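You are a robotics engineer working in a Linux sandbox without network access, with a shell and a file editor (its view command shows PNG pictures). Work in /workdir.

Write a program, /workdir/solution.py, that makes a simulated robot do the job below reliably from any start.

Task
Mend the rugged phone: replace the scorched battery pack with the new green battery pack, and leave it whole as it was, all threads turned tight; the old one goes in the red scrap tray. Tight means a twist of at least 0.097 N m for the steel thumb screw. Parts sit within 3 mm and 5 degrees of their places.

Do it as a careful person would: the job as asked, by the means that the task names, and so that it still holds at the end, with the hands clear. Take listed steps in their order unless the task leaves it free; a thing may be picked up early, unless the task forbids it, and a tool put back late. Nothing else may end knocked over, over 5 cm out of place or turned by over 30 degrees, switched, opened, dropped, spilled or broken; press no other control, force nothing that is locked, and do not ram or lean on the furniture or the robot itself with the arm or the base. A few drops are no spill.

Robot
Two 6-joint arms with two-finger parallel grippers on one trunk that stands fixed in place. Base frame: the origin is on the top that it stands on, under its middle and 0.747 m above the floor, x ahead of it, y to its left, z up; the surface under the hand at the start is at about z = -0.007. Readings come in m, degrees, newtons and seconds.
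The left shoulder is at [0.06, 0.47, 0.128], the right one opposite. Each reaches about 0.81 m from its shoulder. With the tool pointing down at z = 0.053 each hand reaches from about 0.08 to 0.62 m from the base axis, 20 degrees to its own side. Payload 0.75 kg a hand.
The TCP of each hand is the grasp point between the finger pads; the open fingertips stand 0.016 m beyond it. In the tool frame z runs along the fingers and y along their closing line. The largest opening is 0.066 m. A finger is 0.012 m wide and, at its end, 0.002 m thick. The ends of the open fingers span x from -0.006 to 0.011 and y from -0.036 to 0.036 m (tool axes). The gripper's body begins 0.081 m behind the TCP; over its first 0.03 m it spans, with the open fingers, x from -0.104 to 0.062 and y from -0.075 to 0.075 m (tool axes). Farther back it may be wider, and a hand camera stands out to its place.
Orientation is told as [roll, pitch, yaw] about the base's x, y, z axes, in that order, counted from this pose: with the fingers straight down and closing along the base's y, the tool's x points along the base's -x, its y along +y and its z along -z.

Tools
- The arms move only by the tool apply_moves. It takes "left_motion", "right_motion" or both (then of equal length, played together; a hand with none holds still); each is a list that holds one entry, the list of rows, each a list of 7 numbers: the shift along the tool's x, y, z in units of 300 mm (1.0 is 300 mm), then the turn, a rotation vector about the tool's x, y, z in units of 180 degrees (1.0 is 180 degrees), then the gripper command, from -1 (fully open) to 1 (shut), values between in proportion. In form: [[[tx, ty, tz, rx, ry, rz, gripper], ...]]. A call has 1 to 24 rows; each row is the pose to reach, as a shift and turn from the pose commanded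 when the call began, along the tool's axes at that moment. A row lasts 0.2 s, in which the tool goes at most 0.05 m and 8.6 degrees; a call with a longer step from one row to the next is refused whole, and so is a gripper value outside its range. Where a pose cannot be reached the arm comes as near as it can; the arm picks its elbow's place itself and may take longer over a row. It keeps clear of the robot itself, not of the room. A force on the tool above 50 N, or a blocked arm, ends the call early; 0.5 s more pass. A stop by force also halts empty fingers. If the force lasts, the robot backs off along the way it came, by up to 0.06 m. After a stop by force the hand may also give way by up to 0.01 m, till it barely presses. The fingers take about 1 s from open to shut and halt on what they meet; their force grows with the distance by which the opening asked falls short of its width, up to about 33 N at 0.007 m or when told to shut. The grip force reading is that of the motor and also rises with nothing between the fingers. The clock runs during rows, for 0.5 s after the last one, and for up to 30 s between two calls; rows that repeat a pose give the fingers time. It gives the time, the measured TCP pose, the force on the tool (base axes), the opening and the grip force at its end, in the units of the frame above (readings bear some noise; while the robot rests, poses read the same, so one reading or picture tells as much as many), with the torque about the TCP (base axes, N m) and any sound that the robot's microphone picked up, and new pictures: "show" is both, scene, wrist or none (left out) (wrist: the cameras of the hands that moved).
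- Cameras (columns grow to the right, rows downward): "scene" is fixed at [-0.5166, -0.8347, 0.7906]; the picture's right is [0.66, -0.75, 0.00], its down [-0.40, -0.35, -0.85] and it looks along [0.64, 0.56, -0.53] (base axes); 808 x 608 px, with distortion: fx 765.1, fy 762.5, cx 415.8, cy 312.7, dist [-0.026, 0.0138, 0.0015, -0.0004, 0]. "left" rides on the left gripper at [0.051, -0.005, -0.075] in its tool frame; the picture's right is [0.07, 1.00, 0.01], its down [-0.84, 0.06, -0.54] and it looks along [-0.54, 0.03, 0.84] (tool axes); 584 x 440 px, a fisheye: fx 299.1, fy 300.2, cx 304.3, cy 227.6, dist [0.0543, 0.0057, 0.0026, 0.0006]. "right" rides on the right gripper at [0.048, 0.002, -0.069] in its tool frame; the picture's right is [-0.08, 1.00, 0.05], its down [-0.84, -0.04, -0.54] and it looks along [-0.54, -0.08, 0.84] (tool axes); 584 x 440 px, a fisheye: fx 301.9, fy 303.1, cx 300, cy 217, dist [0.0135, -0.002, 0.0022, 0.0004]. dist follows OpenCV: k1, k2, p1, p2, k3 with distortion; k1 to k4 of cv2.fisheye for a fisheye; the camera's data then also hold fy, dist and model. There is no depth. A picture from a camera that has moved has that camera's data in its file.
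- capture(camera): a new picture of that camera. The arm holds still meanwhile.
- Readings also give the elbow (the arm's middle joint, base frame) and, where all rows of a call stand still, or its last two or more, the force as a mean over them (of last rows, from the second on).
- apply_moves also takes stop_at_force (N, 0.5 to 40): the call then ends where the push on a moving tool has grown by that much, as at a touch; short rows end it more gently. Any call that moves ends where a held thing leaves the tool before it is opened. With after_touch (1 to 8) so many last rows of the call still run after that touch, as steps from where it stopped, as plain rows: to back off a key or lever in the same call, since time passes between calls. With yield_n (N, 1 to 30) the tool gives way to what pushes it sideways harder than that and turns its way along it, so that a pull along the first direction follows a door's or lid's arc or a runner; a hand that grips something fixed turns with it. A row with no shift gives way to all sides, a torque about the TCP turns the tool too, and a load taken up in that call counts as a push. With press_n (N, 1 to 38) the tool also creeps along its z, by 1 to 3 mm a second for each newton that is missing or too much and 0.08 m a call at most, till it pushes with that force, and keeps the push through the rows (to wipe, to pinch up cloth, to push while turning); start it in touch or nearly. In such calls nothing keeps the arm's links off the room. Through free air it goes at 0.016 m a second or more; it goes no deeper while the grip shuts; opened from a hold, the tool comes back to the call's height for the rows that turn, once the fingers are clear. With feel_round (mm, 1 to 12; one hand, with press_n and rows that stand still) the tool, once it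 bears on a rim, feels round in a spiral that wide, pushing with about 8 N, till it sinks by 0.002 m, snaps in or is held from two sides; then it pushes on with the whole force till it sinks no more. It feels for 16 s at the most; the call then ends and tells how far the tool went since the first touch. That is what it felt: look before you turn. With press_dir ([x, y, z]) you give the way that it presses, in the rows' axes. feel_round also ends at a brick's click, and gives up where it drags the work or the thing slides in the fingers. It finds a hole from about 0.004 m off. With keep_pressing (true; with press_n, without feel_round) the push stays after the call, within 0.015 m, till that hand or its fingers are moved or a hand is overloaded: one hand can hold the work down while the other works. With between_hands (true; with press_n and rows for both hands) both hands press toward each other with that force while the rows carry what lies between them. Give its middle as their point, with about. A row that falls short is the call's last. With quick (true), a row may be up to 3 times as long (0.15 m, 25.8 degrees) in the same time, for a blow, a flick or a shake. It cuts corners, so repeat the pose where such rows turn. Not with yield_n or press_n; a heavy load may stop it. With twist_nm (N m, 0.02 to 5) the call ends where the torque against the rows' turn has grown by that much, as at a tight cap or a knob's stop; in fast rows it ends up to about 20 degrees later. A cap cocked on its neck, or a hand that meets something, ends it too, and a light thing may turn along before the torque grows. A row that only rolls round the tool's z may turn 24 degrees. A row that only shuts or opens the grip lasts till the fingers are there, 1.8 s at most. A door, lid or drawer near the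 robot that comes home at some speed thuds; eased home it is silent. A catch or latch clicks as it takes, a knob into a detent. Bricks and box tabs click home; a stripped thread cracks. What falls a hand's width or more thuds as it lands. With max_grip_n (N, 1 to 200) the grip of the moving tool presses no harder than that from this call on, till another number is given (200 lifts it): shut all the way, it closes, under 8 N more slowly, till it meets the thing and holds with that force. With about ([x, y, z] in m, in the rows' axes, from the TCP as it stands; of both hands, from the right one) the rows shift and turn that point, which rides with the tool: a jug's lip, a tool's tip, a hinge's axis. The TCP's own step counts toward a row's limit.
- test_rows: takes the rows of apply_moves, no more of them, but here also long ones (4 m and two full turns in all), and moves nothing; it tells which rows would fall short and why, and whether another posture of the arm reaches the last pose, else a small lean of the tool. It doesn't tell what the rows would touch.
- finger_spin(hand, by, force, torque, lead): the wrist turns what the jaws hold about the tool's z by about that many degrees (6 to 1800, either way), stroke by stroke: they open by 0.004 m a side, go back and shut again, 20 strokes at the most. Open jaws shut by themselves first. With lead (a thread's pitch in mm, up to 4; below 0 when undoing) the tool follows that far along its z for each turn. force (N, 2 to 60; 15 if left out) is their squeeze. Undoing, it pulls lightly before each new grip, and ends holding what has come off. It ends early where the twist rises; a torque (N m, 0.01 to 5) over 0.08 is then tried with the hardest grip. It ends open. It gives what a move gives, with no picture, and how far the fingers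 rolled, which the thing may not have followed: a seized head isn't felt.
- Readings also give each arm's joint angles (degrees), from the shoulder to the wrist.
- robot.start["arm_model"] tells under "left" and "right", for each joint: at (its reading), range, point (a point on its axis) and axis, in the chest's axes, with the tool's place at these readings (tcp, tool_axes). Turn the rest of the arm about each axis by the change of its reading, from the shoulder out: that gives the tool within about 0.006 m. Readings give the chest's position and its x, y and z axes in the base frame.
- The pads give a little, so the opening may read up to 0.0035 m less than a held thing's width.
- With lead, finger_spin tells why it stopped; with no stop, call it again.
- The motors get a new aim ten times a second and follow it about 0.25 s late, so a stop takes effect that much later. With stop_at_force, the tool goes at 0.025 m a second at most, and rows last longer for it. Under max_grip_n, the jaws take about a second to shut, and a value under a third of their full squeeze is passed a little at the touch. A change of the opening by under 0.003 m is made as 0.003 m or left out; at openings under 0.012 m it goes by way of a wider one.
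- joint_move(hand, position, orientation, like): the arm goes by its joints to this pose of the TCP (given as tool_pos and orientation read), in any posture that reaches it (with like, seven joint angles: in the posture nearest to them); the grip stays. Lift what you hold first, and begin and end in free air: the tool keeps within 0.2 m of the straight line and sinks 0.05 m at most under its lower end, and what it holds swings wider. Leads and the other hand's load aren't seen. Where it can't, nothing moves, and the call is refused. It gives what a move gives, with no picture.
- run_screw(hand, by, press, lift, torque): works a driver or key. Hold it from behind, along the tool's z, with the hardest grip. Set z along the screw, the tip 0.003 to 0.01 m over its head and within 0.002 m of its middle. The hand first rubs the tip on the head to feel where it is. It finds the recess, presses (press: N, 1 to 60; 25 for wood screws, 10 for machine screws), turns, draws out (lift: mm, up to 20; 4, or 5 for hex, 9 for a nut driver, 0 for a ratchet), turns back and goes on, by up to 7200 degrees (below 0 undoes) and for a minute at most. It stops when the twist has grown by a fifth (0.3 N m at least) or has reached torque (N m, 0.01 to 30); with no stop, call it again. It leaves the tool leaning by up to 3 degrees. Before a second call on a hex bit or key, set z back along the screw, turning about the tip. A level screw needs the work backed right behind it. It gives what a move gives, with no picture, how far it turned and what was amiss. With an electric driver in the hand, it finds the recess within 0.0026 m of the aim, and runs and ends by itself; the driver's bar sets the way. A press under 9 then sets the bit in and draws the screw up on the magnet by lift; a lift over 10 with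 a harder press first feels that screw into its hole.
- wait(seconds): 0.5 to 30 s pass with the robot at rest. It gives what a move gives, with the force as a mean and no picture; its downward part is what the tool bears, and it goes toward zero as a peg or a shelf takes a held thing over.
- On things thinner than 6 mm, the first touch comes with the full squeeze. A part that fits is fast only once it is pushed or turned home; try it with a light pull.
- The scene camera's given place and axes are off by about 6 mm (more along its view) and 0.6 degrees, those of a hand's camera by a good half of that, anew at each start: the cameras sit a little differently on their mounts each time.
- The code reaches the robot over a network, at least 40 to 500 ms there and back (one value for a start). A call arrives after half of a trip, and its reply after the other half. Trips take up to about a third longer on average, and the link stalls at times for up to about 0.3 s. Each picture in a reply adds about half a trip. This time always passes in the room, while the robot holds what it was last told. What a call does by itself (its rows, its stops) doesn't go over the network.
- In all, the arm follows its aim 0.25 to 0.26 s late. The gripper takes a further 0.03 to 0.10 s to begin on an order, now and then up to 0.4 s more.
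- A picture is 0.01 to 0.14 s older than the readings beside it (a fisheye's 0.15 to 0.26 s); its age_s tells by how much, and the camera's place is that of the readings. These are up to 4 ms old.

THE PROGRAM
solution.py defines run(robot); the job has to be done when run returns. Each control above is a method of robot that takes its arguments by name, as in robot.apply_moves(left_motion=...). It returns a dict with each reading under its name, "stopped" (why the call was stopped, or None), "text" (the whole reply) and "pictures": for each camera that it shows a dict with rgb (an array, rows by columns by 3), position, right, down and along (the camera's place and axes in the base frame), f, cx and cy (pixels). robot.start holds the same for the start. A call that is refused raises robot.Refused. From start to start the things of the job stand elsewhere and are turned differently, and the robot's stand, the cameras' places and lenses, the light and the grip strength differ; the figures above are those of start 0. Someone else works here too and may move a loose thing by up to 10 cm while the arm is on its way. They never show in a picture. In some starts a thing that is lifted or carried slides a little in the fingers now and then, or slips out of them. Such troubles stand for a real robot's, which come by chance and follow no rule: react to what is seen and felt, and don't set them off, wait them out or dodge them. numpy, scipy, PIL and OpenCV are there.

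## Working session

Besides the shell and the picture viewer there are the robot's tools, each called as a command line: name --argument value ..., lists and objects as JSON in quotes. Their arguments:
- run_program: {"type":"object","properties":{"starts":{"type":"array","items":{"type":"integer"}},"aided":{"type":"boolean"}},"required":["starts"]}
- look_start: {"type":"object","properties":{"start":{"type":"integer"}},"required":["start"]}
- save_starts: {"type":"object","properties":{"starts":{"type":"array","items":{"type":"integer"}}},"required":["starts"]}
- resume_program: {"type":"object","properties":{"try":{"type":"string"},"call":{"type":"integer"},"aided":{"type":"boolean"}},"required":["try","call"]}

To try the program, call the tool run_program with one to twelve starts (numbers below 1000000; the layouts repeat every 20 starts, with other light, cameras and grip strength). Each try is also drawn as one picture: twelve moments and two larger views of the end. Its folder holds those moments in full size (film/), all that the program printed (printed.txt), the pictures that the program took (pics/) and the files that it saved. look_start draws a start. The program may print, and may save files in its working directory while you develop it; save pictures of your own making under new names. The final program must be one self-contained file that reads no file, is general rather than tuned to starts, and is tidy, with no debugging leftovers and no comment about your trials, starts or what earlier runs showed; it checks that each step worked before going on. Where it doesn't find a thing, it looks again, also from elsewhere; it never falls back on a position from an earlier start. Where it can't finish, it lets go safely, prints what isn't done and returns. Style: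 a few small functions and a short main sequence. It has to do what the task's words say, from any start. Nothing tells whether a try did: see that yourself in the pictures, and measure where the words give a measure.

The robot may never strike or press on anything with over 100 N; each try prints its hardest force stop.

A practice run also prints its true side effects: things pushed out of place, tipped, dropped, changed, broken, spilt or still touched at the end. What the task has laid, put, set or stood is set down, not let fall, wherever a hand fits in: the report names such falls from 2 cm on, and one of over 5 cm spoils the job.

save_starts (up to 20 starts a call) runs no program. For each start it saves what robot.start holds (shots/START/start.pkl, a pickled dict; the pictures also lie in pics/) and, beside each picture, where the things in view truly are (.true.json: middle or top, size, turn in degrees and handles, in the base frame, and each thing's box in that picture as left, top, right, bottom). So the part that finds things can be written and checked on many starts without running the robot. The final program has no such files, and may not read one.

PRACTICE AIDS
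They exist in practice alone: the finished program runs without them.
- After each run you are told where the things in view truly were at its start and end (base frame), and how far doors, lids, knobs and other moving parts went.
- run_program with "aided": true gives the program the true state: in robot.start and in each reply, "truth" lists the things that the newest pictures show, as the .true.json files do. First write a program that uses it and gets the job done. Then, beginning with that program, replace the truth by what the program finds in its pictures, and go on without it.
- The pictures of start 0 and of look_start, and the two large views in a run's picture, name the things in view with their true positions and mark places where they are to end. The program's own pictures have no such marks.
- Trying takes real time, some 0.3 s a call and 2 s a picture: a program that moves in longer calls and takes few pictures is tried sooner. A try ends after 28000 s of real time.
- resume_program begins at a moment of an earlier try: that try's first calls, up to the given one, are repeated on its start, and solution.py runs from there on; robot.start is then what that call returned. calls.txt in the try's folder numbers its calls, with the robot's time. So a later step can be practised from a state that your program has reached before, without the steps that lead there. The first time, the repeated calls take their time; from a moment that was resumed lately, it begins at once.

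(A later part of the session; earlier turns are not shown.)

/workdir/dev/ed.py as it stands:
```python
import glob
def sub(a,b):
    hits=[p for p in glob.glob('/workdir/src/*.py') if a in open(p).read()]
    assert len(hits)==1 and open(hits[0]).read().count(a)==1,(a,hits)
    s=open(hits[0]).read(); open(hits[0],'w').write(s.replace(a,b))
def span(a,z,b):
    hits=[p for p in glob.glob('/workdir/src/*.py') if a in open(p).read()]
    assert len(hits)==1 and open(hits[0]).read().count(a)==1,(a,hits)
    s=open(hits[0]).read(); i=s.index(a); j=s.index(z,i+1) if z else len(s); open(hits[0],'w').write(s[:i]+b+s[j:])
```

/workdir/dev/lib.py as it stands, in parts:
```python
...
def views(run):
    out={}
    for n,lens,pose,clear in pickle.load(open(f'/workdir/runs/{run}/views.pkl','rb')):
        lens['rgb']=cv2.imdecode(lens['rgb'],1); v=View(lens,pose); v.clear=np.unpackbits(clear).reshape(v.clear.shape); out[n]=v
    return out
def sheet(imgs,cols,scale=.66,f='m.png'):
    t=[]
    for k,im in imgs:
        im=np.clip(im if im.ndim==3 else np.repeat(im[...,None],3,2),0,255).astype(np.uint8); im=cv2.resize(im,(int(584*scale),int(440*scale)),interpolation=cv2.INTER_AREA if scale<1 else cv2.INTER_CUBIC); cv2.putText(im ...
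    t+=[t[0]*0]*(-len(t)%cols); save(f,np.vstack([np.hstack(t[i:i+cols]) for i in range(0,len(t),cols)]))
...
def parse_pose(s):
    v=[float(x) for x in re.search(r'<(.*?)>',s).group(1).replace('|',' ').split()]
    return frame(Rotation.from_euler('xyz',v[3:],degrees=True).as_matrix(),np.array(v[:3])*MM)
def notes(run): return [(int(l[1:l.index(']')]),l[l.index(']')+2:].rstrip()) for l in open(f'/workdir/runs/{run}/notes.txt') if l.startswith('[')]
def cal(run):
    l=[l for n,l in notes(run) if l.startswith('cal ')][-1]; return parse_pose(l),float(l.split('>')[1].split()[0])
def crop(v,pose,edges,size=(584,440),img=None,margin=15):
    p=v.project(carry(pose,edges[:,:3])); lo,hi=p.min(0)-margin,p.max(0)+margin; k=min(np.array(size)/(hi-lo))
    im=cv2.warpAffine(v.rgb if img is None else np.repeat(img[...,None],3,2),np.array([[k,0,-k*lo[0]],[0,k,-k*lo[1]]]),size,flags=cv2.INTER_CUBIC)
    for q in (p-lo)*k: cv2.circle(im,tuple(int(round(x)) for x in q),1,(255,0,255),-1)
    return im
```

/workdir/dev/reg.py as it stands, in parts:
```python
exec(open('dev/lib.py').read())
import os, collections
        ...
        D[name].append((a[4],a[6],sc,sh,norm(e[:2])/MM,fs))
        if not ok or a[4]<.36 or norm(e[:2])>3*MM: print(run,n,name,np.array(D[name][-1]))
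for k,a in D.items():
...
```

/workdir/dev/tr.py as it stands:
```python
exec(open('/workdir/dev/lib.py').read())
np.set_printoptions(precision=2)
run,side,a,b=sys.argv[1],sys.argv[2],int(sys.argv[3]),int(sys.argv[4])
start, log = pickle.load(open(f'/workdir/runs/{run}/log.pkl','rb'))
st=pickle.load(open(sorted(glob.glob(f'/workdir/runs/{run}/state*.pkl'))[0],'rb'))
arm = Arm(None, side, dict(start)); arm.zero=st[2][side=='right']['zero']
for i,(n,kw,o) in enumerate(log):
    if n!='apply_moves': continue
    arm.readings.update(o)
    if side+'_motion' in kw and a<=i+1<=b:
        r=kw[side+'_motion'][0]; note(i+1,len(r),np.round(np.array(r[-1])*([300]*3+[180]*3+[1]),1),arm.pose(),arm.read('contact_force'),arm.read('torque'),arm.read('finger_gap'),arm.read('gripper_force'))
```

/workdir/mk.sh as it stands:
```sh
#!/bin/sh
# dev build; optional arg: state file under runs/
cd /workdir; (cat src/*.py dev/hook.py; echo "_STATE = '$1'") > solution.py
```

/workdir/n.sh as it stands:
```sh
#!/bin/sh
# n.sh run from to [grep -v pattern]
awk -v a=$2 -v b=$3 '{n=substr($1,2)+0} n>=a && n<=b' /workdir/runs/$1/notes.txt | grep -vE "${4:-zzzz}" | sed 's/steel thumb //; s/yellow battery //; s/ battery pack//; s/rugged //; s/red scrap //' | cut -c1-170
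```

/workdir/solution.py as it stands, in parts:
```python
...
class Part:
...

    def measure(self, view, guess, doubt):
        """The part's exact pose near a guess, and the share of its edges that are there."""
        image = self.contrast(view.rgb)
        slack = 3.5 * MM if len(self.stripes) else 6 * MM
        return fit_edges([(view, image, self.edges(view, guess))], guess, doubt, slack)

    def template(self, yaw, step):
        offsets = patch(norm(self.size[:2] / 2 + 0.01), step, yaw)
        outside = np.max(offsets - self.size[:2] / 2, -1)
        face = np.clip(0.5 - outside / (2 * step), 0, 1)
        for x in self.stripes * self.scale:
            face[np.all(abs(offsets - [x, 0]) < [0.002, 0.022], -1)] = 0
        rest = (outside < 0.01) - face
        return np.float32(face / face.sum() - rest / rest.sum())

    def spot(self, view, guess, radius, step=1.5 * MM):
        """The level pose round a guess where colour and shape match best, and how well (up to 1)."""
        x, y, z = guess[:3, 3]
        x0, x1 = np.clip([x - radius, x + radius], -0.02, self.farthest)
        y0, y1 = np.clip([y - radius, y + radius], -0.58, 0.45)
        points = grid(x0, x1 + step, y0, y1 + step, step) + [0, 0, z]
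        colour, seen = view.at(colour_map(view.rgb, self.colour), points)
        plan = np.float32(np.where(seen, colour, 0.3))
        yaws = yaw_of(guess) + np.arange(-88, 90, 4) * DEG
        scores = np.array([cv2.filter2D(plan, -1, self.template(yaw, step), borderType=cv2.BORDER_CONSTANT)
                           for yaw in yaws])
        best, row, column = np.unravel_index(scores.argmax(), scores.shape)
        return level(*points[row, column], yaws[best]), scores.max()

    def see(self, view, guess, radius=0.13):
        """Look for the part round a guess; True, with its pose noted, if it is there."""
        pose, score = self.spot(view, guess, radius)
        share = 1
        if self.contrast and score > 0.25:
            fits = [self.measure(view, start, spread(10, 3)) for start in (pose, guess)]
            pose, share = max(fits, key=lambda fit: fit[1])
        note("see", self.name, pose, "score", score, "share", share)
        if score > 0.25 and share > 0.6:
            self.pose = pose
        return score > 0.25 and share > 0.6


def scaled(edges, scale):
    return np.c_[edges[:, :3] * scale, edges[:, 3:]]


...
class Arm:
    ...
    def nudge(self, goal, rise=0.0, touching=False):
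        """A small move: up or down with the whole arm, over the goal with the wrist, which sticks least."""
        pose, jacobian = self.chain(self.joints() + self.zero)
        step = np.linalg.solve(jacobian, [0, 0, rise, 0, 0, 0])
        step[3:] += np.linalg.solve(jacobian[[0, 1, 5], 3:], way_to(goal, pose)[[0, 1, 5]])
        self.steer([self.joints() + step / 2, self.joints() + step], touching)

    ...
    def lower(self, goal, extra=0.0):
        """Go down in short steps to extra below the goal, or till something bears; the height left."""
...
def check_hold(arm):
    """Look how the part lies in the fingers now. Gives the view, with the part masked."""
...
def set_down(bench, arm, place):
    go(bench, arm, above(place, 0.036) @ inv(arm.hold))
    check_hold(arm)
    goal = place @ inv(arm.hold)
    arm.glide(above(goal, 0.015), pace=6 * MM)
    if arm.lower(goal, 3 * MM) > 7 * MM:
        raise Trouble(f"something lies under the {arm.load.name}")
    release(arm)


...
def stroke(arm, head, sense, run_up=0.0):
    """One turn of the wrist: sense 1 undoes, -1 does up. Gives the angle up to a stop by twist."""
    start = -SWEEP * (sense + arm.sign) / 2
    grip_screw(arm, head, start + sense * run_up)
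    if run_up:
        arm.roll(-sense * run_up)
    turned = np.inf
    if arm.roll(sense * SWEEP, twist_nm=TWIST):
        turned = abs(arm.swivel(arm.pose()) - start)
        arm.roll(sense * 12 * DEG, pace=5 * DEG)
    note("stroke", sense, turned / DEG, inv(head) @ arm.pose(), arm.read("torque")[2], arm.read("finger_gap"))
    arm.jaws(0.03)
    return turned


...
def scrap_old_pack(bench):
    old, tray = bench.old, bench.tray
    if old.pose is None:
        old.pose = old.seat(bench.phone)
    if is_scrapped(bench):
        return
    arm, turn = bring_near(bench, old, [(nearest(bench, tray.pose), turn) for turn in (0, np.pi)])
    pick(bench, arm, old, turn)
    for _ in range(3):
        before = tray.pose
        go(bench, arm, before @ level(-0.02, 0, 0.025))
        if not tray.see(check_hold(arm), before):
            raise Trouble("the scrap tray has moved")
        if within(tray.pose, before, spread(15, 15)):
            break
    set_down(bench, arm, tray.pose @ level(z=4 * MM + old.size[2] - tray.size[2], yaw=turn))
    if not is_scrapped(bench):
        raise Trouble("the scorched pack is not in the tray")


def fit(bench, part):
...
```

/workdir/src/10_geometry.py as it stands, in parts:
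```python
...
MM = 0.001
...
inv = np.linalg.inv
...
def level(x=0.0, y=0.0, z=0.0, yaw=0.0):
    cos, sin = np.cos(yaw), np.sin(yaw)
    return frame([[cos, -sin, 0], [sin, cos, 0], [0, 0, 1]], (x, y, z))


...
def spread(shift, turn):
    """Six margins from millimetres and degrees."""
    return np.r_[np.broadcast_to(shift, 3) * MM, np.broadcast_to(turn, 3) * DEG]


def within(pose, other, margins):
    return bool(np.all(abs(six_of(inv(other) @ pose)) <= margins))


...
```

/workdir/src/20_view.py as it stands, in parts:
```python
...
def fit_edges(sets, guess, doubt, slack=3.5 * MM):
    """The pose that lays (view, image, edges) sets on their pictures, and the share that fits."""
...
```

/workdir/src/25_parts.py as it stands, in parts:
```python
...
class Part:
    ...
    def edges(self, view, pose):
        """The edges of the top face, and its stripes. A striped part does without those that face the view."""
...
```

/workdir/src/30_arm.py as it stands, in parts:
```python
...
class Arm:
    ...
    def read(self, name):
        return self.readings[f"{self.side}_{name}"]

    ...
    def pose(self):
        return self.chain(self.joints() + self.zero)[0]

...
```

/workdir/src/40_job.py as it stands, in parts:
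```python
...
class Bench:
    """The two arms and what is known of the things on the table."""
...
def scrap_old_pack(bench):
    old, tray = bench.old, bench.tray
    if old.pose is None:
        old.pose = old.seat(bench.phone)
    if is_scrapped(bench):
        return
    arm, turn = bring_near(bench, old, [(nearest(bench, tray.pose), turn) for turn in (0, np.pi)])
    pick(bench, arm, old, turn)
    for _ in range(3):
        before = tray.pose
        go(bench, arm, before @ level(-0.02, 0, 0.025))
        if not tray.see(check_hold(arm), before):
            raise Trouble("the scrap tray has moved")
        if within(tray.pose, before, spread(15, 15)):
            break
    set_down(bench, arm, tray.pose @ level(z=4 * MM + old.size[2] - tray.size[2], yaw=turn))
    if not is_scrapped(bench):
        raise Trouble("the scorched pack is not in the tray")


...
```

```bash
cd /workdir && python dev/tr.py 028_start15 right 186 200 | cut -c1-150; python dev/tr.py 028_start15 right 388 395| cut -c1-150;  python dev/tr.py 028_start15 right 565 571| cut -c1-150
```

```text
186 2 [0.  0.  0.  0.  0.  0.  0.1] <360.2 -6.8 28.3|-0.0 -0.7 -142.5> [3.8, 5.4, -0.8] [0.06, 0.01, -0.12] 0.0304 0.1
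187 9 [  0.    0.    0.    0.    0.  160.4   0.1] <359.7 -7.5 28.4|0.3 0.8 57.7> [1.5, 1.5, -2.0] [-0.09, 0.09, 0.1] 0.0304 0.2
188 3 [-3.9  0.6 -8.2 -0.1 -1.5  1.   0.1] <361.4 -5.3 29.4|0.3 0.1 56.7> [4.1, 5.1, -2.8] [-0.03, 0.04, 0.03] 0.0304 0
189 2 [0. 0. 0. 0. 0. 0. 1.] <360.4 -5.9 29.4|0.4 0.4 56.7> [-0.7, -0.2, -0.1] [0.03, -0.05, 0.07] 0.0142 33.1
190 14 [   0.    0.    0.   -0.   -0. -160.    1.] <361.3 -4.4 32.6|-0.6 -0.2 -143.9> [-3.4, -3.5, -2.4] [0.04, -0.09, -0.1] 0.0142 33.1
191 2 [0.  0.  0.  0.  0.  0.  0.1] <362.7 -4.2 34.0|-0.4 -0.0 -143.9> [-2.5, -4.4, -2.4] [0.12, 0.0, -0.03] 0.0302 0
192 4 [ 0.   0.   0.   0.   0.  54.1  0.1] <362.2 -3.8 33.7|-0.4 -0.5 162.4> [-2.5, -2.9, -2.5] [-0.01, -0.09, 0.07] 0.0302 0.1
193 3 [-2.1  6.8 19.1 -2.4 -1.   0.4  0.1] <360.2 -6.2 27.7|0.5 -0.6 161.9> [-2.1, -2.7, 2.2] [0.12, -0.11, 0.1] 0.0304 0.3
194 3 [  0.2  -5.3 -19.8   2.3   0.6  -0.8   0.1] <360.6 -5.7 30.4|0.2 -0.6 162.1> [5.4, 8.5, -2.1] [-0.07, 0.01, -0.12] 0.0302 0.1
195 2 [0. 0. 0. 0. 0. 0. 1.] <360.1 -5.2 30.4|0.1 -0.7 162.1> [3.3, 4.7, 0.1] [0.05, -0.03, -0.02] 0.0142 32.2
196 10 [  0.   0.   0.   0.   0. 105.   1.] <359.7 -3.8 34.9|0.9 0.1 57.8> [3.4, 4.5, -0.7] [-0.11, 0.02, 0.11] 0.0142 32.8
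197 14 [   0.    0.    0.   -0.   -0. -160.    1.] <360.3 -5.1 33.2|-0.6 -0.4 -142.8> [-0.6, -0.3, -2.2] [0.04, 0.04, -0.13] 0.0142 32.4
198 2 [0.  0.  0.  0.  0.  0.  0.1] <360.2 -4.7 33.2|-0.7 -0.4 -142.9> [1.8, 3.5, -1.1] [-0.13, 0.03, -0.06] 0.0302 0
199 6 [ -0.8  -0.3 -41.3   0.    0.1   0.4   0.1] <359.6 -6.1 69.2|-0.5 -1.0 -142.8> [0.4, -0.8, -3.5] [0.08, -0.08, 0.01] 0.0302 0.1
200 2 [ 0.  0.  0.  0.  0.  0. -1.] <359.5 -6.3 69.7|-0.5 -1.0 -142.9> [0.2, -0.1, -4.5] [0.05, -0.12, 0.06] 0.0661 0.1
388 4 [ 0.   0.   0.   0.   0.  54.8  0.1] <358.5 -7.4 29.3|0.1 -0.7 163.1> [-4.4, -6.0, 0.2] [0.04, -0.06, 0.14] 0.0304 0.1
389 3 [ 2.9 -4.  -6.7  1.4  0.9  1.5  0.1] <360.9 -5.9 30.0|-0.4 -0.3 161.5> [-4.2, -4.0, -1.7] [-0.04, 0.09, 0.1] 0.0304 0
390 2 [0. 0. 0. 0. 0. 0. 1.] <362.0 -5.8 30.3|-0.5 0.1 161.2> [-2.0, -4.1, 0.6] [0.08, 0.05, 0.08] 0.0142 33
391 10 [  0.   0.   0.   0.   0. 105.   1.] <361.8 -3.4 32.4|0.0 -0.9 56.5> [0.4, 0.8, 0.3] [-0.08, 0.1, 0.09] 0.0142 32.7
392 14 [   0.    0.    0.   -0.   -0. -160.    1.] <362.6 -3.7 33.0|-0.5 0.8 -144.4> [-0.6, 0.3, 0.4] [-0.14, 0.01, -0.09] 0.0142 32.8
393 2 [0.  0.  0.  0.  0.  0.  0.1] <363.2 -3.6 33.0|-0.3 0.9 -144.2> [0.3, 1.2, -0.2] [-0.06, 0.05, -0.1] 0.0302 0.2
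394 7 [  2.   -1.1 -49.3   0.4   1.1  -0.3   0.1] <363.1 -4.5 70.2|-0.3 0.9 -143.9> [-0.6, 0.2, -4.0] [0.05, -0.05, -0.05] 0.0302 0
395 2 [ 0.  0.  0.  0.  0.  0. -1.] <363.0 -4.1 71.1|-0.3 0.9 -143.9> [0.3, 0.4, -3.0] [0.04, -0.04, -0.02] 0.0661 0
565 3 [ 0.7  1.5  8.6 -0.6  0.1  1.3  0.1] <361.7 -4.9 30.6|-0.2 0.3 161.3> [4.1, 5.1, 1.6] [-0.05, 0.06, 0.11] 0.0302 0
566 2 [0. 0. 0. 0. 0. 0. 1.] <362.2 -5.0 30.4|-0.2 0.4 161.1> [3.0, 6.1, 2.1] [-0.05, 0.11, 0.06] 0.0142 32.8
567 10 [  0.   0.   0.   0.   0. 105.   1.] <359.8 -5.4 30.1|-0.4 0.1 56.6> [0.7, 3.0, -0.3] [-0.15, 0.16, 0.13] 0.0142 32.5
568 14 [   0.    0.    0.   -0.   -0. -160.    1.] <361.4 -4.2 30.3|0.2 0.5 -144.2> [0.5, 1.4, 2.0] [0.02, 0.02, -0.07] 0.0142 33.2
569 2 [0.  0.  0.  0.  0.  0.  0.1] <360.9 -5.7 30.2|0.4 0.1 -144.2> [-4.5, -5.8, -0.2] [0.1, -0.04, -0.05] 0.0302 0
570 6 [  2.   -1.  -55.6   0.7   1.8  -0.4   0.1] <361.9 -3.9 70.9|0.2 0.4 -143.7> [0.1, -0.1, -4.2] [0.04, -0.07, -0.04] 0.0302 0.1
571 2 [ 0.  0.  0.  0.  0.  0. -1.] <361.9 -3.9 70.9|0.2 0.4 -143.7> [1.7, 2.7, -2.6] [0.01, -0.08, -0.03] 0.0661 0.1
```

```bash
cd /workdir && cat > dev/c.py <<'E'
exec(open('dev/lib.py').read())
import os
note=lambda *a:None
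B=Bench(_Rb); part=B.old; ims=[]
for run in sorted(os.path.basename(r) for r in glob.glob('runs/028_*')):
    V=views(run); cov,part.scale=cal(run); N=notes(run); ref=None; out=[]
    for (n,l),(n2,l2) in zip(N,N[1:]):
        if l.startswith('grasp'): ref=None
        if l.startswith('see scorched') and l2.startswith('hold'):
            v=V[n]; p=parse_pose(l)
            if ref is None: ref=inv(v.pose)@p; continue
            g=v.pose@ref; z0=(inv(g)@p)[2,3]/MM
            if abs(z0)<2: continue
            s='%d: %.1f/%.2f'%(n,z0,float(l.split()[-1]))
            for slack in (1,2):
                q,sh=fit_edges([(v,part.contrast(v.rgb),part.edges(v,g))],g,spread(10,3),slack*MM); s+=' %.1f/%.2f'%((inv(g)@q)[2,3]/MM,sh)
            out.append(s)
            if (run,n) in (('028_start4',346),) or (abs(z0)>7 and len(ims)<2): ims+=[(n,crop(v,p,part.edges(v,p))),(n,crop(v,g,part.edges(v,p),img=np.clip(part.contrast(v.rgb)*3+60,0,255)))]
    print(run,' | '.join(out))
sheet(ims,2,.8)
E
python dev/c.py
```

```text
028_start1 
028_start10 
028_start12 
028_start14 
028_start15 
028_start16 
028_start17 
028_start18 
028_start19 343: 6.3/0.56 -0.2/0.93 -0.2/0.93 | 386: 8.4/0.89 1.4/0.89 1.4/0.88 | 427: 7.5/0.72 -0.4/0.87 1.9/0.70 | 469: 9.2/0.76 -0.2/0.71 2.3/0.78 | 513: 6.8/0.64 -0.3/0.65 2.8/0.72 | 559: 3.9/0.70 -0.4/0.86 -0.4/0.84 | 601: 5.3/0.73 0.1/0.93 0.0/0.93 | 611: 4.6/0.70 -0.3/0.86 -0.3/0.86
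028_start4 346: 4.9/0.83 1.2/0.92 1.2/0.92 | 390: 3.2/0.72 -1.3/0.86 -1.2/0.81 | 399: 7.2/0.66 -2.9/0.86 -1.1/0.52 | 437: 3.4/0.85 0.8/0.91 0.8/0.91
```

View /workdir/pics/m.png

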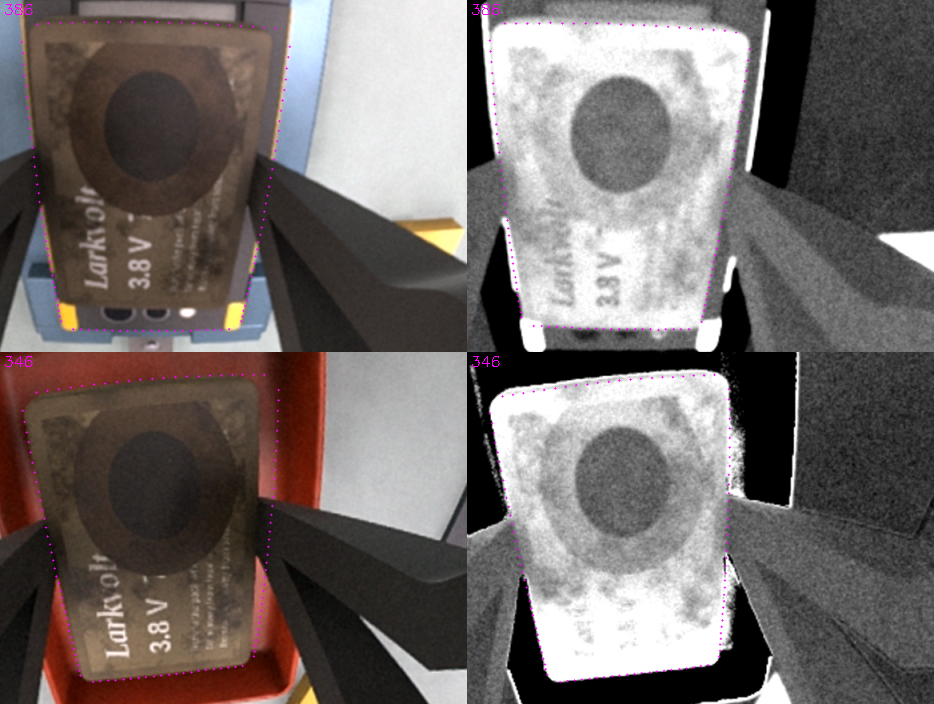

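```bash
cd /workdir && python - <<'E'
exec(open('/workdir/dev/ed.py').read())
span('    def measure(self, view, guess, doubt):','    def template','''    def measure(self, view, guess, slack):
        """The part's exact pose near a guess, and the share of its edges that are there."""
        return fit_edges([(view, self.contrast(view.rgb), self.edges(view, guess))], guess, spread(10, 3), slack)

''')
span('    def see(self, view, guess, radius=0.13):','def scaled','''    def see(self, view, guess, radius=0.13, least=0.25):
        """Look for the part round a guess; True, with its pose noted, if it is there."""
        pose, score = self.spot(view, guess, radius)
        share, slack = 1, 3.5 * MM if len(self.stripes) else 6 * MM
        if self.contrast and score > least:
            fits = [self.measure(view, *start) for start in ((guess, MM), (guess, slack), (pose, slack))]
            best = max(share for _, share in fits)
            pose, share = next(fit for fit in fits if fit[1] > best - 0.03)
        note("see", self.name, pose, "score", score, "share", share)
        found = score > least and share > 0.6
        if found:
            self.pose = pose
        return found


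''')
sub('np.where(seen, colour, 0.3)','np.where(seen, colour, 0.1)')
sub('tray.see(check_hold(arm), before)','tray.see(check_hold(arm), before, least=0.1)')
sub('''    if arm.lower(goal, 3 * MM) > 7 * MM:''','''    if arm.lower(goal, 6 * MM) > 10 * MM:''')
sub('''    if run_up:
''','''    if run_up:
        arm.nudge(arm.pose(), -MM, touching=True)  # a screw that is lifted drops back into its thread
''')
E
cat > strip.py <<'E'
import glob, re
src = ''.join(open(f).read() for f in sorted(glob.glob('/workdir/src/*.py')))
lines = [l for l in src.split('\n') if not re.match(r'\s*(note\(|keep\(|truth\(|checkpoint\(|bench, undone = resume\()', l)]
open('/workdir/solution.py', 'w').write('\n'.join(lines))
E
sed -i 's/a\[4\]<.36/a[4]<.3 and "tray" not in name/' dev/reg.py; python dev/reg.py 028 | tail -45
```

```text
028_start1 497 cover [ 0.63  0.85  0.64  0.98  9.69  0.05]
028_start10 14 cover [  0.57   0.96   0.42   0.81  29.67   0.17]
028_start10 318 scrap tray [ 0.15  1.00  0.26  1.00  1.77  0.07]
028_start12 380 scrap tray [ 0.22  1.00  0.31  1.00  1.49  0.06]
028_start14 366 scrap tray [ 0.23  1.00  0.32  1.00  0.84  0.06]
028_start15 25 cover [ 0.47  0.97  0.61  0.97  3.91  0.10]
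028_start15 47 new pack [ 0.68  0.96  0.64  0.96  5.25  0.06]
028_start16 35 cover [ 0.51  0.80  0.53  0.96  8.82  0.09]
028_start17 14 cover [ 0.37  0.64  0.44  0.69  4.23  0.16]
028_start17 17 cover [ 0.45  0.99  0.53  0.99  4.51  0.19]
028_start17 328 scrap tray [  0.23   1.00   0.30   1.00  41.91   0.07]
028_start17 330 scrap tray [ 0.55  1.00  0.50  1.00  3.72  0.05]
028_start18 41 scrap tray [ 0.69  1.00  0.67  1.00  3.29  0.06]
028_start18 345 scrap tray [ 0.23  1.00  0.32  1.00  0.11  0.06]
028_start18 469 cover [ 0.63  0.78  0.60  0.97  9.40  0.06]
028_start18 470 cover [ 0.63  0.77  0.61  0.97  9.40  0.06]
028_start19 631 scorched pack [ 0.69  0.64  0.70  0.96  3.13  0.08]
028_start19 651 scrap tray [  0.19   1.00   0.26   1.00  23.03   0.05]
028_start19 667 scorched pack [  0.58   0.63   0.60   0.65  10.79   0.07]
028_start4 14 cover [  0.36   0.80   0.39   0.96  13.55   0.07]
028_start4 387 scrap tray [ 0.21  1.00  0.28  1.00  0.11  0.06]
cover 112 score share oldscore oldshare err false
    0 [ 0.34  0.64  0.34  0.69  0.00  0.04]
    5 [ 0.44  0.85  0.45  0.95  0.02  0.04]
    50 [ 0.67  0.98  0.66  0.98  0.05  0.06]
    95 [ 0.76  0.99  0.76  0.99  9.40  0.18]
    100 [  0.79   1.00   0.81   1.00  29.67   0.22]
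new pack 23 score share oldscore oldshare err false
    0 [ 0.68  0.83  0.64  0.83  0.00  0.06]
    5 [ 0.77  0.85  0.72  0.87  0.01  0.06]
    50 [ 0.82  1.00  0.79  1.00  0.05  0.07]
    95 [ 0.86  1.00  0.87  1.00  0.12  0.08]
    100 [ 0.87  1.00  0.87  1.00  5.25  0.08]
scrap tray 51 score share oldscore oldshare err false
    0 [ 0.15  1.00  0.26  1.00  0.11  0.05]
    5 [ 0.21  1.00  0.27  1.00  0.11  0.05]
    50 [ 0.81  1.00  0.79  1.00  0.84  0.06]
    95 [ 0.91  1.00  0.90  1.00  3.51  0.07]
    100 [  0.95   1.00   0.93   1.00  41.91   0.07]
scorched pack 185 score share oldscore oldshare err false
    0 [ 0.40  0.61  0.39  0.62  0.00  0.06]
    5 [ 0.58  0.70  0.54  0.72  0.01  0.06]
    50 [ 0.70  0.96  0.69  0.96  0.04  0.07]
    95 [ 0.80  1.00  0.80  1.00  0.30  0.10]
    100 [  0.82   1.00   0.82   1.00  10.79   0.17]
```

```bash
cd /workdir && python - <<'E'
exec(open('/workdir/dev/ed.py').read())
sub('''            fits = [self.measure(view, *start) for start in ((guess, MM), (guess, slack), (pose, slack))]
''','''            fits = [self.measure(view, guess, MM), self.measure(view, guess, slack)]
            fits += [self.measure(view, pose @ level(x), slack) for x in (0, 0.009, -0.009)]
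''')
sub('''        if within(tray.pose, before, spread(15, 15)):
            break
''','''        if within(tray.pose, before, spread(30, 15)):
            tray.pose = before
            break
''')
E
./mk.sh; ./n.sh 028_start14 380 440 'lower|phone|ink|screw|cover|scorched|tray' | head -30
```

```text
[384] scrapped? <1.0 -0.8 -10.5|0.1 0.8 -0.3>
[384] === next ['fit the new pack'] t 638.4
[387] see new pack <264.2 119.5 7.2|0.0 0.6 166.1> score 0.834 share 1
[400] see new pack <206.0 139.6 7.0|0.4 0.2 157.1> score 0.5604 share 1
[400] TROUBLE the new pack has moved
[401]    TRUE trouble new green [(0.205, 0.138, 0.002, -23.0, 0)]
[406] see new pack <206.4 139.3 7.2|-0.2 0.7 157.2> score 0.8407 share 1
[419] see new pack <205.7 138.6 6.7|-0.1 0.5 157.1> score 0.8396 share 1
[421] see new pack <205.6 138.6 6.4|0.2 0.5 157.0> score 0.8067 share 1
[425] see new pack <206.0 138.5 6.5|0.2 0.5 157.1> score 0.7855 share 1
[425] grasp <-0.4 0.2 -0.3|0.2 -0.1 0.1>
[430]    TRUE picked new green [(0.205, 0.138, 0.015, -23.0, 0)]
[434] see new pack <338.8 -28.9 34.7|-0.5 -0.5 87.9> score 0.7439 share 0.8111
[434] hold <-1.2 0.1 4.7|-0.1 -0.5 -179.8>
[434] aim <0.9 0.9 9.8|-0.0 -0.6 -0.2> 0.9738
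[438] see new pack <339.1 -28.6 29.8|-0.1 -0.4 87.8> score 0.7462 share 0.8652
[438] hold <-1.1 -0.0 4.6|0.5 -0.5 179.7>
[438] aim <1.1 0.4 4.7|0.3 -0.6 -0.3> 0.9514
```

run_program --starts '[215,219,204,206,209,203,208,200,213,216]' --aided true

```text
start 215: the program ran to its end; ended at 1331 s after 866 calls; force stops 0; side effects: none; picture: runs/031_start215/film.png
truly, at the start (base frame, m): new green battery pack middle [0.133, 0.108, 0.002], turned 122.0 degrees; yellow battery cover middle [0.362, 0.046, 0.023], turned -96.0 degrees; steel thumb screw middle [0.367, 0.095, 0.026], turned 125.0 degrees; steel thumb screw middle [0.357, -0.004, 0.026], turned 175.0 degrees; red scrap tray top [0.324, -0.187, 0.001], turned -83.0 degrees; rugged phone middle [0.363, 0.057, 0.011], turned -96.0 degrees; red scrap tray middle [0.324, -0.187, 0.011], turned -83.0 degrees; leaflet middle [0.58, 0.044, 0.13], turned -91.0 degrees
truly, at the end (base frame, m): yellow battery cover middle [0.361, 0.045, 0.023], turned -96.0 degrees; steel thumb screw middle [0.367, 0.095, 0.025], turned 48.0 degrees; steel thumb screw middle [0.357, -0.004, 0.025], turned -81.0 degrees; scorched battery pack middle [0.326, -0.185, 0.006], turned -81.0 degrees; red scrap tray top [0.324, -0.187, 0.001], turned -83.0 degrees; red scrap tray middle [0.324, -0.187, 0.011], turned -83.0 degrees; screenless blue phone middle [0.397, 0.593, 0.019], turned -65.0 degrees; rugged phone middle [0.363, 0.057, 0.011], turned -96.0 degrees; ribbed parts rest middle [0.444, 0.615, 0.006], turned -65.0 degrees; new white screen middle [0.486, 0.634, 0.016], turned -65.0 degrees
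Trouble: the cover does not go into its seat
The phone is mended.

start 219: the program ran to its end; ended at 1389 s after 780 calls; force stops 0; side effects: none; picture: runs/031_start219/film.png
truly, at the start (base frame, m): new green battery pack middle [0.151, 0.276, -0.003], turned -132.0 degrees; yellow battery cover middle [0.258, 0.01, 0.02], turned -88.0 degrees; steel thumb screw middle [0.256, 0.067, 0.022], turned -88.0 degrees; steel thumb screw middle [0.26, -0.047, 0.022], turned -88.0 degrees; red scrap tray top [0.239, -0.223, -0.006], turned -99.0 degrees; leaflet middle [0.458, 0.075, 0.125], turned -94.0 degrees; red scrap tray middle [0.239, -0.223, 0.005], turned -99.0 degrees; rugged phone middle [0.257, 0.023, 0.006], turned -88.0 degrees
truly, at the end (base frame, m): yellow battery cover middle [0.258, 0.011, 0.02], turned -88.0 degrees; steel thumb screw middle [0.256, 0.067, 0.022], turned 153.0 degrees; steel thumb screw middle [0.26, -0.046, 0.022], turned 159.0 degrees; scorched battery pack middle [0.241, -0.225, 0.0], turned 82.0 degrees; red scrap tray top [0.24, -0.224, -0.006], turned -99.0 degrees; red scrap tray middle [0.24, -0.224, 0.005], turned -99.0 degrees; screenless blue phone middle [0.166, 0.61, 0.011], turned -70.0 degrees; ribbed parts rest middle [0.21, 0.626, -0.001], turned -70.0 degrees; new white screen middle [0.249, 0.64, 0.008], turned -70.0 degrees; leaflet middle [0.458, 0.075, 0.125], turned -94.0 degrees; rugged phone middle [0.257, 0.023, 0.006], turned -88.0 degrees
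Trouble: something lies under the scorched pack
Trouble: stopped in row 8 (left hand): the held thing left the tool; the commanded pose is now the measured one
Trouble: stopped in row 6 (left hand): the held thing left the tool; the commanded pose is now the measured one
The phone is mended.

start 204: the program ran to its end; ended at 1263 s after 715 calls; force stops 0; side effects: none; picture: runs/031_start204/film.png
truly, at the start (base frame, m): new green battery pack middle [0.173, 0.112, 0.003], turned 85.0 degrees; yellow battery cover middle [0.332, -0.151, 0.023], turned -91.0 degrees; steel thumb screw middle [0.333, -0.101, 0.026], turned -86.0 degrees; steel thumb screw middle [0.331, -0.201, 0.026], turned -91.0 degrees; red scrap tray top [0.294, -0.381, 0.001], turned -73.0 degrees; rugged phone middle [0.332, -0.139, 0.011], turned -91.0 degrees; leaflet middle [0.575, -0.083, 0.135], turned -90.0 degrees; red scrap tray middle [0.294, -0.381, 0.012], turned -73.0 degrees
truly, at the end (base frame, m): yellow battery cover middle [0.332, -0.152, 0.023], turned -90.0 degrees; steel thumb screw middle [0.333, -0.101, 0.026], turned 83.0 degrees; steel thumb screw middle [0.331, -0.201, 0.026], turned 126.0 degrees; scorched battery pack middle [0.292, -0.381, 0.007], turned 106.0 degrees; red scrap tray top [0.294, -0.381, 0.001], turned -73.0 degrees; red scrap tray middle [0.294, -0.381, 0.012], turned -73.0 degrees; screenless blue phone middle [0.358, 0.413, 0.019], turned -84.0 degrees; ribbed parts rest middle [0.412, 0.418, 0.006], turned -84.0 degrees; new white screen middle [0.46, 0.423, 0.016], turned -84.0 degrees; red press pad middle [0.197, 0.561, 0.002], turned -54.0 degrees; rugged phone middle [0.332, -0.14, 0.011],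 turned -91.0 degrees; leaflet middle [0.575, -0.083, 0.135], turned -90.0 degrees
The phone is mended.

start 206: the program ran to its end; ended at 1411 s after 1042 calls; force stops 0; side effects: none; picture: runs/031_start206/film.png
truly, at the start (base frame, m): new green battery pack middle [0.101, 0.222, 0.005], turned 63.0 degrees; yellow battery cover middle [0.299, -0.01, 0.027], turned -84.0 degrees; steel thumb screw middle [0.293, 0.046, 0.032], turned 139.0 degrees; steel thumb screw middle [0.305, -0.066, 0.031], turned -5.0 degrees; red scrap tray top [0.294, -0.252, 0.002], turned -71.0 degrees; rugged phone middle [0.298, 0.003, 0.014], turned -84.0 degrees; red scrap tray middle [0.294, -0.252, 0.012], turned -71.0 degrees; leaflet middle [0.521, -0.068, 0.124], turned -77.0 degrees
truly, at the end (base frame, m): yellow battery cover middle [0.299, -0.01, 0.027], turned -84.0 degrees; steel thumb screw middle [0.293, 0.046, 0.034], turned 24.0 degrees; steel thumb screw middle [0.302, -0.074, 0.042], turned -172.0 degrees; scorched battery pack middle [0.295, -0.252, 0.008], turned -70.0 degrees; red scrap tray top [0.294, -0.252, 0.002], turned -71.0 degrees; red scrap tray middle [0.294, -0.252, 0.012], turned -71.0 degrees; screenless blue phone middle [0.241, 0.522, 0.022], turned -46.0 degrees; ribbed parts rest middle [0.275, 0.555, 0.008], turned -46.0 degrees; new white screen middle [0.306, 0.585, 0.019], turned -46.0 degrees; rugged phone middle [0.297, 0.003, 0.014], turned -84.0 degrees; red press pad middle [0.075, 0.677, 0.003], turned -122.0 degrees; leaflet middle [0.521, -0.068, 0.124], turned -77.0 degrees
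Trouble: a screw does not sit in its hole
Trouble: a screw does not sit in its hole
Trouble: a screw does not sit in its hole
Trouble: the fingers did not get hold of the screw
Trouble: a screw does not sit in its hole
Trouble: a screw does not sit in its hole
Trouble: a screw does not sit in its hole
Trouble: a screw does not sit in its hole
Not done: start the right screw, tighten the left screw, tighten the right screw, check the cover

start 209: the program ran to its end; ended at 1796 s after 1347 calls; force stops 0; side effects: none; picture: runs/031_start209/film.png
truly, at the start (base frame, m): new green battery pack middle [0.223, 0.171, 0.003], turned 99.0 degrees; yellow battery cover middle [0.358, 0.06, 0.023], turned -83.0 degrees; steel thumb screw middle [0.353, 0.109, 0.025], turned -83.0 degrees; steel thumb screw middle [0.364, 0.011, 0.027], turned -34.0 degrees; red scrap tray top [0.382, -0.156, 0.001], turned -83.0 degrees; leaflet middle [0.544, 0.212, 0.135], turned -73.0 degrees; rugged phone middle [0.357, 0.071, 0.011], turned -83.0 degrees; red scrap tray middle [0.382, -0.156, 0.011], turned -83.0 degrees; screenless blue phone middle [0.228, 0.594, 0.019], turned -74.0 degrees; new white screen middle [0.322, 0.621, 0.017], turned -74.0 degrees; ribbed parts rest middle [0.278, 0.608, 0.006], turned -74.0 degrees
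truly, at the end (base frame, m): yellow battery cover middle [0.358, 0.059, 0.023], turned -85.0 degrees; steel thumb screw middle [0.353, 0.109, 0.03], turned 172.0 degrees; steel thumb screw middle [0.398, -0.014, 0.027], turned -33.0 degrees; scorched battery pack middle [0.383, -0.152, 0.006], turned -82.0 degrees; red scrap tray top [0.382, -0.154, 0.001], turned -84.0 degrees; screenless blue phone middle [0.228, 0.594, 0.019], turned -74.0 degrees; red scrap tray middle [0.382, -0.154, 0.011], turned -84.0 degrees; ribbed parts rest middle [0.278, 0.608, 0.006], turned -74.0 degrees; new white screen middle [0.322, 0.621, 0.017], turned -74.0 degrees; leaflet middle [0.544, 0.212, 0.135], turned -73.0 degrees; rugged phone middle [0.357, 0.071, 0.011], turned -83.0 degrees
Trouble: the new pack does not sit right
Trouble: a screw does not sit in its hole
Trouble: a screw does not sit in its hole
Trouble: a screw does not sit in its hole
Trouble: a screw does not sit in its hole
Trouble: a screw does not sit in its hole
Trouble: a screw does not sit in its hole
Trouble: a screw does not sit in its hole
Trouble: a screw does not sit in its hole
Not done: start the right screw, tighten the left screw, tighten the right screw, check the cover

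start 203: the program ran to its end; ended at 1102 s after 658 calls; force stops 0; side effects: none; picture: runs/031_start203/film.png
truly, at the start (base frame, m): new green battery pack middle [0.368, 0.026, 0.003], turned 19.0 degrees; yellow battery cover middle [0.301, -0.12, 0.024], turned -93.0 degrees; steel thumb screw middle [0.304, -0.068, 0.028], turned -10.0 degrees; steel thumb screw middle [0.299, -0.171, 0.027], turned 38.0 degrees; red scrap tray top [0.254, -0.348, 0.001], turned -100.0 degrees; leaflet middle [0.541, -0.051, 0.139], turned -94.0 degrees; rugged phone middle [0.302, -0.108, 0.012], turned -93.0 degrees; red scrap tray middle [0.254, -0.348, 0.012], turned -100.0 degrees
truly, at the end (base frame, m): yellow battery cover middle [0.301, -0.12, 0.024], turned -93.0 degrees; steel thumb screw middle [0.304, -0.068, 0.027], turned -107.0 degrees; steel thumb screw middle [0.299, -0.172, 0.027], turned -29.0 degrees; scorched battery pack middle [0.256, -0.348, 0.007], turned -102.0 degrees; red scrap tray top [0.254, -0.348, 0.001], turned -100.0 degrees; red scrap tray middle [0.254, -0.348, 0.012], turned -100.0 degrees; screenless blue phone middle [0.315, 0.48, 0.021], turned -69.0 degrees; ribbed parts rest middle [0.362, 0.498, 0.007], turned -69.0 degrees; new white screen middle [0.403, 0.514, 0.018], turned -69.0 degrees; rugged phone middle [0.302, -0.108, 0.012], turned -93.0 degrees; red press pad middle [0.19, 0.636, 0.002], turned -143.0 degrees; leaflet middle [0.541, -0.051, 0.139], turned -94.0 degrees
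The phone is mended.

start 208: the program ran to its end; ended at 1188 s after 741 calls; force stops 0; side effects: none; picture: runs/031_start208/film.png
truly, at the start (base frame, m): new green battery pack middle [0.242, 0.271, 0.002], turned 103.0 degrees; yellow battery cover middle [0.298, 0.057, 0.022], turned -83.0 degrees; steel thumb screw middle [0.292, 0.107, 0.025], turned 172.0 degrees; steel thumb screw middle [0.304, 0.006, 0.025], turned -83.0 degrees; red scrap tray top [0.312, -0.171, 0.0], turned -75.0 degrees; leaflet middle [0.518, 0.16, 0.12], turned -84.0 degrees; rugged phone middle [0.296, 0.068, 0.01], turned -83.0 degrees; red scrap tray middle [0.312, -0.171, 0.01], turned -75.0 degrees; new white screen middle [0.315, 0.598, 0.016], turned -107.0 degrees
truly, at the end (base frame, m): yellow battery cover middle [0.297, 0.057, 0.022], turned -84.0 degrees; steel thumb screw middle [0.292, 0.107, 0.025], turned 6.0 degrees; steel thumb screw middle [0.303, 0.006, 0.025], turned 150.0 degrees; scorched battery pack middle [0.314, -0.17, 0.006], turned -74.0 degrees; red scrap tray top [0.312, -0.171, 0.0], turned -75.0 degrees; red scrap tray middle [0.312, -0.171, 0.01], turned -75.0 degrees; new white screen middle [0.315, 0.598, 0.016], turned -107.0 degrees; ribbed parts rest middle [0.271, 0.611, 0.005], turned -107.0 degrees; screenless blue phone middle [0.222, 0.625, 0.019], turned -107.0 degrees; rugged phone middle [0.297, 0.068, 0.01], turned -84.0 degrees; leaflet middle [0.518, 0.16, 0.12], turned -84.0 degrees
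Trouble: stopped in row 6 (left hand): the held thing left the tool; the commanded pose is now the measured one
The phone is mended.

start 200: the program ran to its end; ended at 1270 s after 710 calls; force stops 0; side effects: none; picture: runs/031_start200/film.png
truly, at the start (base frame, m): new green battery pack middle [0.296, 0.003, -0.001], turned -43.0 degrees; yellow battery cover middle [0.327, -0.174, 0.02], turned -95.0 degrees; steel thumb screw middle [0.331, -0.122, 0.023], turned 157.0 degrees; steel thumb screw middle [0.322, -0.225, 0.024], turned -164.0 degrees; red scrap tray top [0.287, -0.411, -0.003], turned -88.0 degrees; screenless blue phone middle [0.412, 0.459, 0.014], turned -137.0 degrees; ribbed parts rest middle [0.446, 0.423, 0.001], turned -137.0 degrees; leaflet middle [0.485, -0.27, 0.123], turned -98.0 degrees; new white screen middle [0.476, 0.39, 0.011], turned -137.0 degrees; red scrap tray middle [0.287, -0.411, 0.007], turned -88.0 degrees; red press pad middle [0.292, 0.616, -0.002], turned -87.0 degrees; leaflet middle [0.655, 0.663, 0.123], turned -95.0 degrees; rugged phone middle [0.328, -0.162, 0.008], turned -95.0 degrees; black pressure bar middle [0.287, 0.81, -0.002], turned -97.0 degrees
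truly, at the end (base frame, m): yellow battery cover middle [0.326, -0.173, 0.02], turned -96.0 degrees; steel thumb screw middle [0.331, -0.122, 0.022], turned 87.0 degrees; steel thumb screw middle [0.322, -0.225, 0.022], turned 164.0 degrees; scorched battery pack middle [0.289, -0.411, 0.003], turned -90.0 degrees; red scrap tray top [0.287, -0.411, -0.003], turned -88.0 degrees; red scrap tray middle [0.287, -0.411, 0.007], turned -88.0 degrees; screenless blue phone middle [0.412, 0.459, 0.014], turned -137.0 degrees; leaflet middle [0.485, -0.27, 0.123], turned -98.0 degrees; ribbed parts rest middle [0.446, 0.423, 0.001], turned -137.0 degrees; rugged phone middle [0.328, -0.162, 0.008], turned -95.0 degrees; new white screen middle [0.476, 0.39, 0.011], turned -137.0 degrees; red press pad middle [0.292, 0.616, -0.002], turned -87.0 degrees
The phone is mended.

start 213: the program ran to its end; ended at 1064 s after 611 calls; force stops 0; side effects: none; picture: runs/031_start213/film.png
truly, at the start (base frame, m): new green battery pack middle [0.222, -0.038, -0.003], turned -156.0 degrees; yellow battery cover middle [0.346, -0.101, 0.019], turned -96.0 degrees; steel thumb screw middle [0.351, -0.047, 0.022], turned -96.0 degrees; steel thumb screw middle [0.341, -0.154, 0.023], turned -21.0 degrees; red scrap tray top [0.302, -0.336, -0.005], turned -96.0 degrees; leaflet middle [0.536, 0.017, 0.122], turned -90.0 degrees; rugged phone middle [0.347, -0.088, 0.007], turned -96.0 degrees; red scrap tray middle [0.302, -0.336, 0.006], turned -96.0 degrees; screenless blue phone middle [0.343, 0.417, 0.012], turned -43.0 degrees
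truly, at the end (base frame, m): yellow battery cover middle [0.346, -0.1, 0.019], turned -95.0 degrees; steel thumb screw middle [0.351, -0.047, 0.022], turned -120.0 degrees; steel thumb screw middle [0.341, -0.154, 0.022], turned -37.0 degrees; scorched battery pack middle [0.305, -0.334, 0.001], turned -94.0 degrees; red scrap tray top [0.302, -0.336, -0.005], turned -96.0 degrees; red scrap tray middle [0.302, -0.336, 0.006], turned -96.0 degrees; screenless blue phone middle [0.343, 0.417, 0.012], turned -43.0 degrees; ribbed parts rest middle [0.377, 0.453, 0.0], turned -43.0 degrees; new white screen middle [0.407, 0.485, 0.01], turned -43.0 degrees; rugged phone middle [0.347, -0.088, 0.007], turned -96.0 degrees; red press pad middle [0.309, 0.7, -0.004], turned -43.0 degrees
The phone is mended.

start 216: the program ran to its end; ended at 1442 s after 697 calls; force stops 0; side effects: none; picture: runs/031_start216/film.png
truly, at the start (base frame, m): new green battery pack middle [0.227, -0.173, 0.005], turned 105.0 degrees; yellow battery cover middle [0.323, -0.151, 0.026], turned -93.0 degrees; steel thumb screw middle [0.326, -0.1, 0.029], turned -111.0 degrees; steel thumb screw middle [0.32, -0.202, 0.029], turned -118.0 degrees; red scrap tray top [0.28, -0.38, 0.003], turned -113.0 degrees; new white screen middle [0.357, 0.473, 0.018], turned -53.0 degrees; ribbed parts rest middle [0.322, 0.446, 0.008], turned -53.0 degrees; screenless blue phone middle [0.283, 0.417, 0.02], turned -53.0 degrees; red press pad middle [0.272, 0.641, 0.004], turned -120.0 degrees; red scrap tray middle [0.28, -0.38, 0.014], turned -113.0 degrees; leaflet middle [0.623, 0.696, 0.122], turned -93.0 degrees; rugged phone middle [0.324, -0.139, 0.014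], turned -93.0 degrees; leaflet middle [0.532, -0.085, 0.122], turned -98.0 degrees; black pressure bar middle [0.251, 0.831, 0.005], turned -95.0 degrees
truly, at the end (base frame, m): yellow battery cover middle [0.322, -0.15, 0.026], turned -94.0 degrees; steel thumb screw middle [0.326, -0.099, 0.029], turned 135.0 degrees; steel thumb screw middle [0.32, -0.202, 0.029], turned 148.0 degrees; scorched battery pack middle [0.281, -0.38, 0.009], turned -111.0 degrees; red scrap tray top [0.28, -0.38, 0.003], turned -112.0 degrees; screenless blue phone middle [0.283, 0.417, 0.02], turned -53.0 degrees; red scrap tray middle [0.28, -0.38, 0.014], turned -112.0 degrees; ribbed parts rest middle [0.322, 0.446, 0.008], turned -53.0 degrees; new white screen middle [0.357, 0.473, 0.018], turned -53.0 degrees; rugged phone middle [0.324, -0.139, 0.014], turned -93.0 degrees; red press pad middle [0.272, 0.641, 0.004], turned -120.0 degrees; leaflet middle [0.532, -0.085, 0.122], turned -98.0 degrees
The phone is mended.
```

```bash
cd /workdir && for r in 031_start206 031_start209; do echo == $r; ./n.sh $r 200 2000 | grep -E "TRUE.*(screw \[|cover)|head|TROUB|===" | sed 's/TRUE//; s/  */ /g; s/0\.\([0-9]\)/.\1/g; s/\.0,/,/g' | cut -c1-110 | head -32; done
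```

```text
== 031_start206
[246] left screw screw [(.294, .046, .034, 25, 0), (.305, -.066, .034, -124, 0)]
[246] === next ['take the cover off'] t 504.1
[272] picked cover [(.298, -.011, .039, -85, 0)]
[272] picked screw [(.293, .045, .041, 25, 0), (.305, -.067, .042, -125, 0)]
[286] released cover [(.159, -.128, .004, -84, 0)]
[286] released screw [(.152, -.073, .012, 26, 0), (.165, -.185, .012, -124, 0)]
[286] === next ['put the scorched pack in the tray'] t 553.2
[331] === next ['fit the new pack'] t 602.3
[385] === next ['put the cover on'] t 673.7
[414] picked cover [(.159, -.127, .017, -84, 0)]
[414] picked screw [(.152, -.072, .019, 26, 0), (.165, -.184, .019, -124, 0)]
[433] lowered cover [(.299, -.01, .028, -84, 0)]
[433] lowered screw [(.293, .046, .034, 24, 0), (.28, -.064, .042, -152, 90)]
[437] released cover [(.299, -.01, .027, -84, 0)]
[437] released screw [(.293, .046, .034, 24, 0), (.28, -.063, .042, -151, 90)]
[440] === next ['start the right screw'] t 736.7
[444] head [17.2 29.6 0. ] .3788
[459] left screw screw [(.293, .046, .034, 24, 0), (.314, -.076, .042, -154, 90)]
[463] head [-3.6 -4.4 -0. ] .5185
[479] left screw cover [(.299, -.008, .027, -83, 0)]
[479] left screw screw [(.293, .046, .034, 24, 0), (.305, -.072, .042, -167, 90)]
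[483] head [1.2 2.8 0. ] .523
[500] left screw screw [(.293, .046, .034, 24, 0), (.312, -.073, .042, -17, 90)]
[504] head [-.4 -4.8 -0. ] .5246
[523] left screw screw [(.293, .046, .034, 24, 0), (.305, -.072, .042, -17, 90)]
[523] TROUBLE a screw does not sit in its hole
[530] head [1.2 2.8 0. ] .53
[545] left screw screw [(.293, .046, .034, 24, 0), (.312, -.072, .042, -17, 90)]
[549] head [ 0. -4.4 0. ] .5127
[566] left screw screw [(.293, .046, .034, 24, 0), (.303, -.073, .042, -171, 90)]
[570] head [.8 4. 0. ] .5349
[586] left screw screw [(.293, .046, .034, 24, 0), (.31, -.072, .042, -172, 90)]
== 031_start209
[279] left screw screw [(.352, .109, .03, 169, 0), (.364, .011, .03, -176, 0)]
[279] === next ['take the cover off'] t 522
[315] picked cover [(.359, .06, .034, -84, 0)]
[315] picked screw [(.352, .109, .037, 169, 0), (.364, .01, .037, -176, 0)]
[328] released cover [(.145, .18, .002, -83, 0)]
[328] released screw [(.138, .23, .009, 171, 0), (.15, .131, .009, -175, 0)]
[328] === next ['put the scorched pack in the tray'] t 577.3
[411] === next ['fit the new pack'] t 689.4
[463] TROUBLE the new pack does not sit right
[555] === next ['put the cover on'] t 879.6
[586] picked cover [(.144, .18, .013, -83, 0)]
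[586] picked screw [(.138, .23, .016, 171, 0), (.15, .131, .016, -175, 0)]
[605] lowered cover [(.36, .058, .031, -83, 1)]
[605] lowered screw [(.354, .107, .033, 17, 1), (.366, .009, .033, -176, 1)]
[625] lowered cover [(.359, .059, .023, -83, 1)]
[625] lowered screw [(.353, .109, .03, 171, 0), (.398, -.014, .027, -33, 180)]
[629] released cover [(.359, .059, .023, -83, 0)]
[632] === next ['start the right screw'] t 964.5
[636] head [-15.2 29.6 -0. ] .4607
[653] left screw cover [(.36, .059, .023, -83, 0)]
[657] head [-14.8 29.6 -0. ] .4741
[678] left screw cover [(.359, .059, .023, -83, 0)]
[682] head [-15.2 29.6 -0. ] .4753
[698] left screw cover [(.36, .059, .023, -83, 0)]
[702] head [-14.8 29.6 -0. ] .4812
[718] TROUBLE a screw does not sit in its hole
[725] head [-14.8 29.6 -0. ] .4727
[742] left screw cover [(.359, .059, .023, -83, 0)]
[746] head [-14.8 29.6 -0. ] .4525
[762] left screw cover [(.36, .059, .023, -83, 0)]
[766] head [-14.8 29.6 -0. ] .4829
[786] head [-15.2 29.6 -0. ] .4708
```

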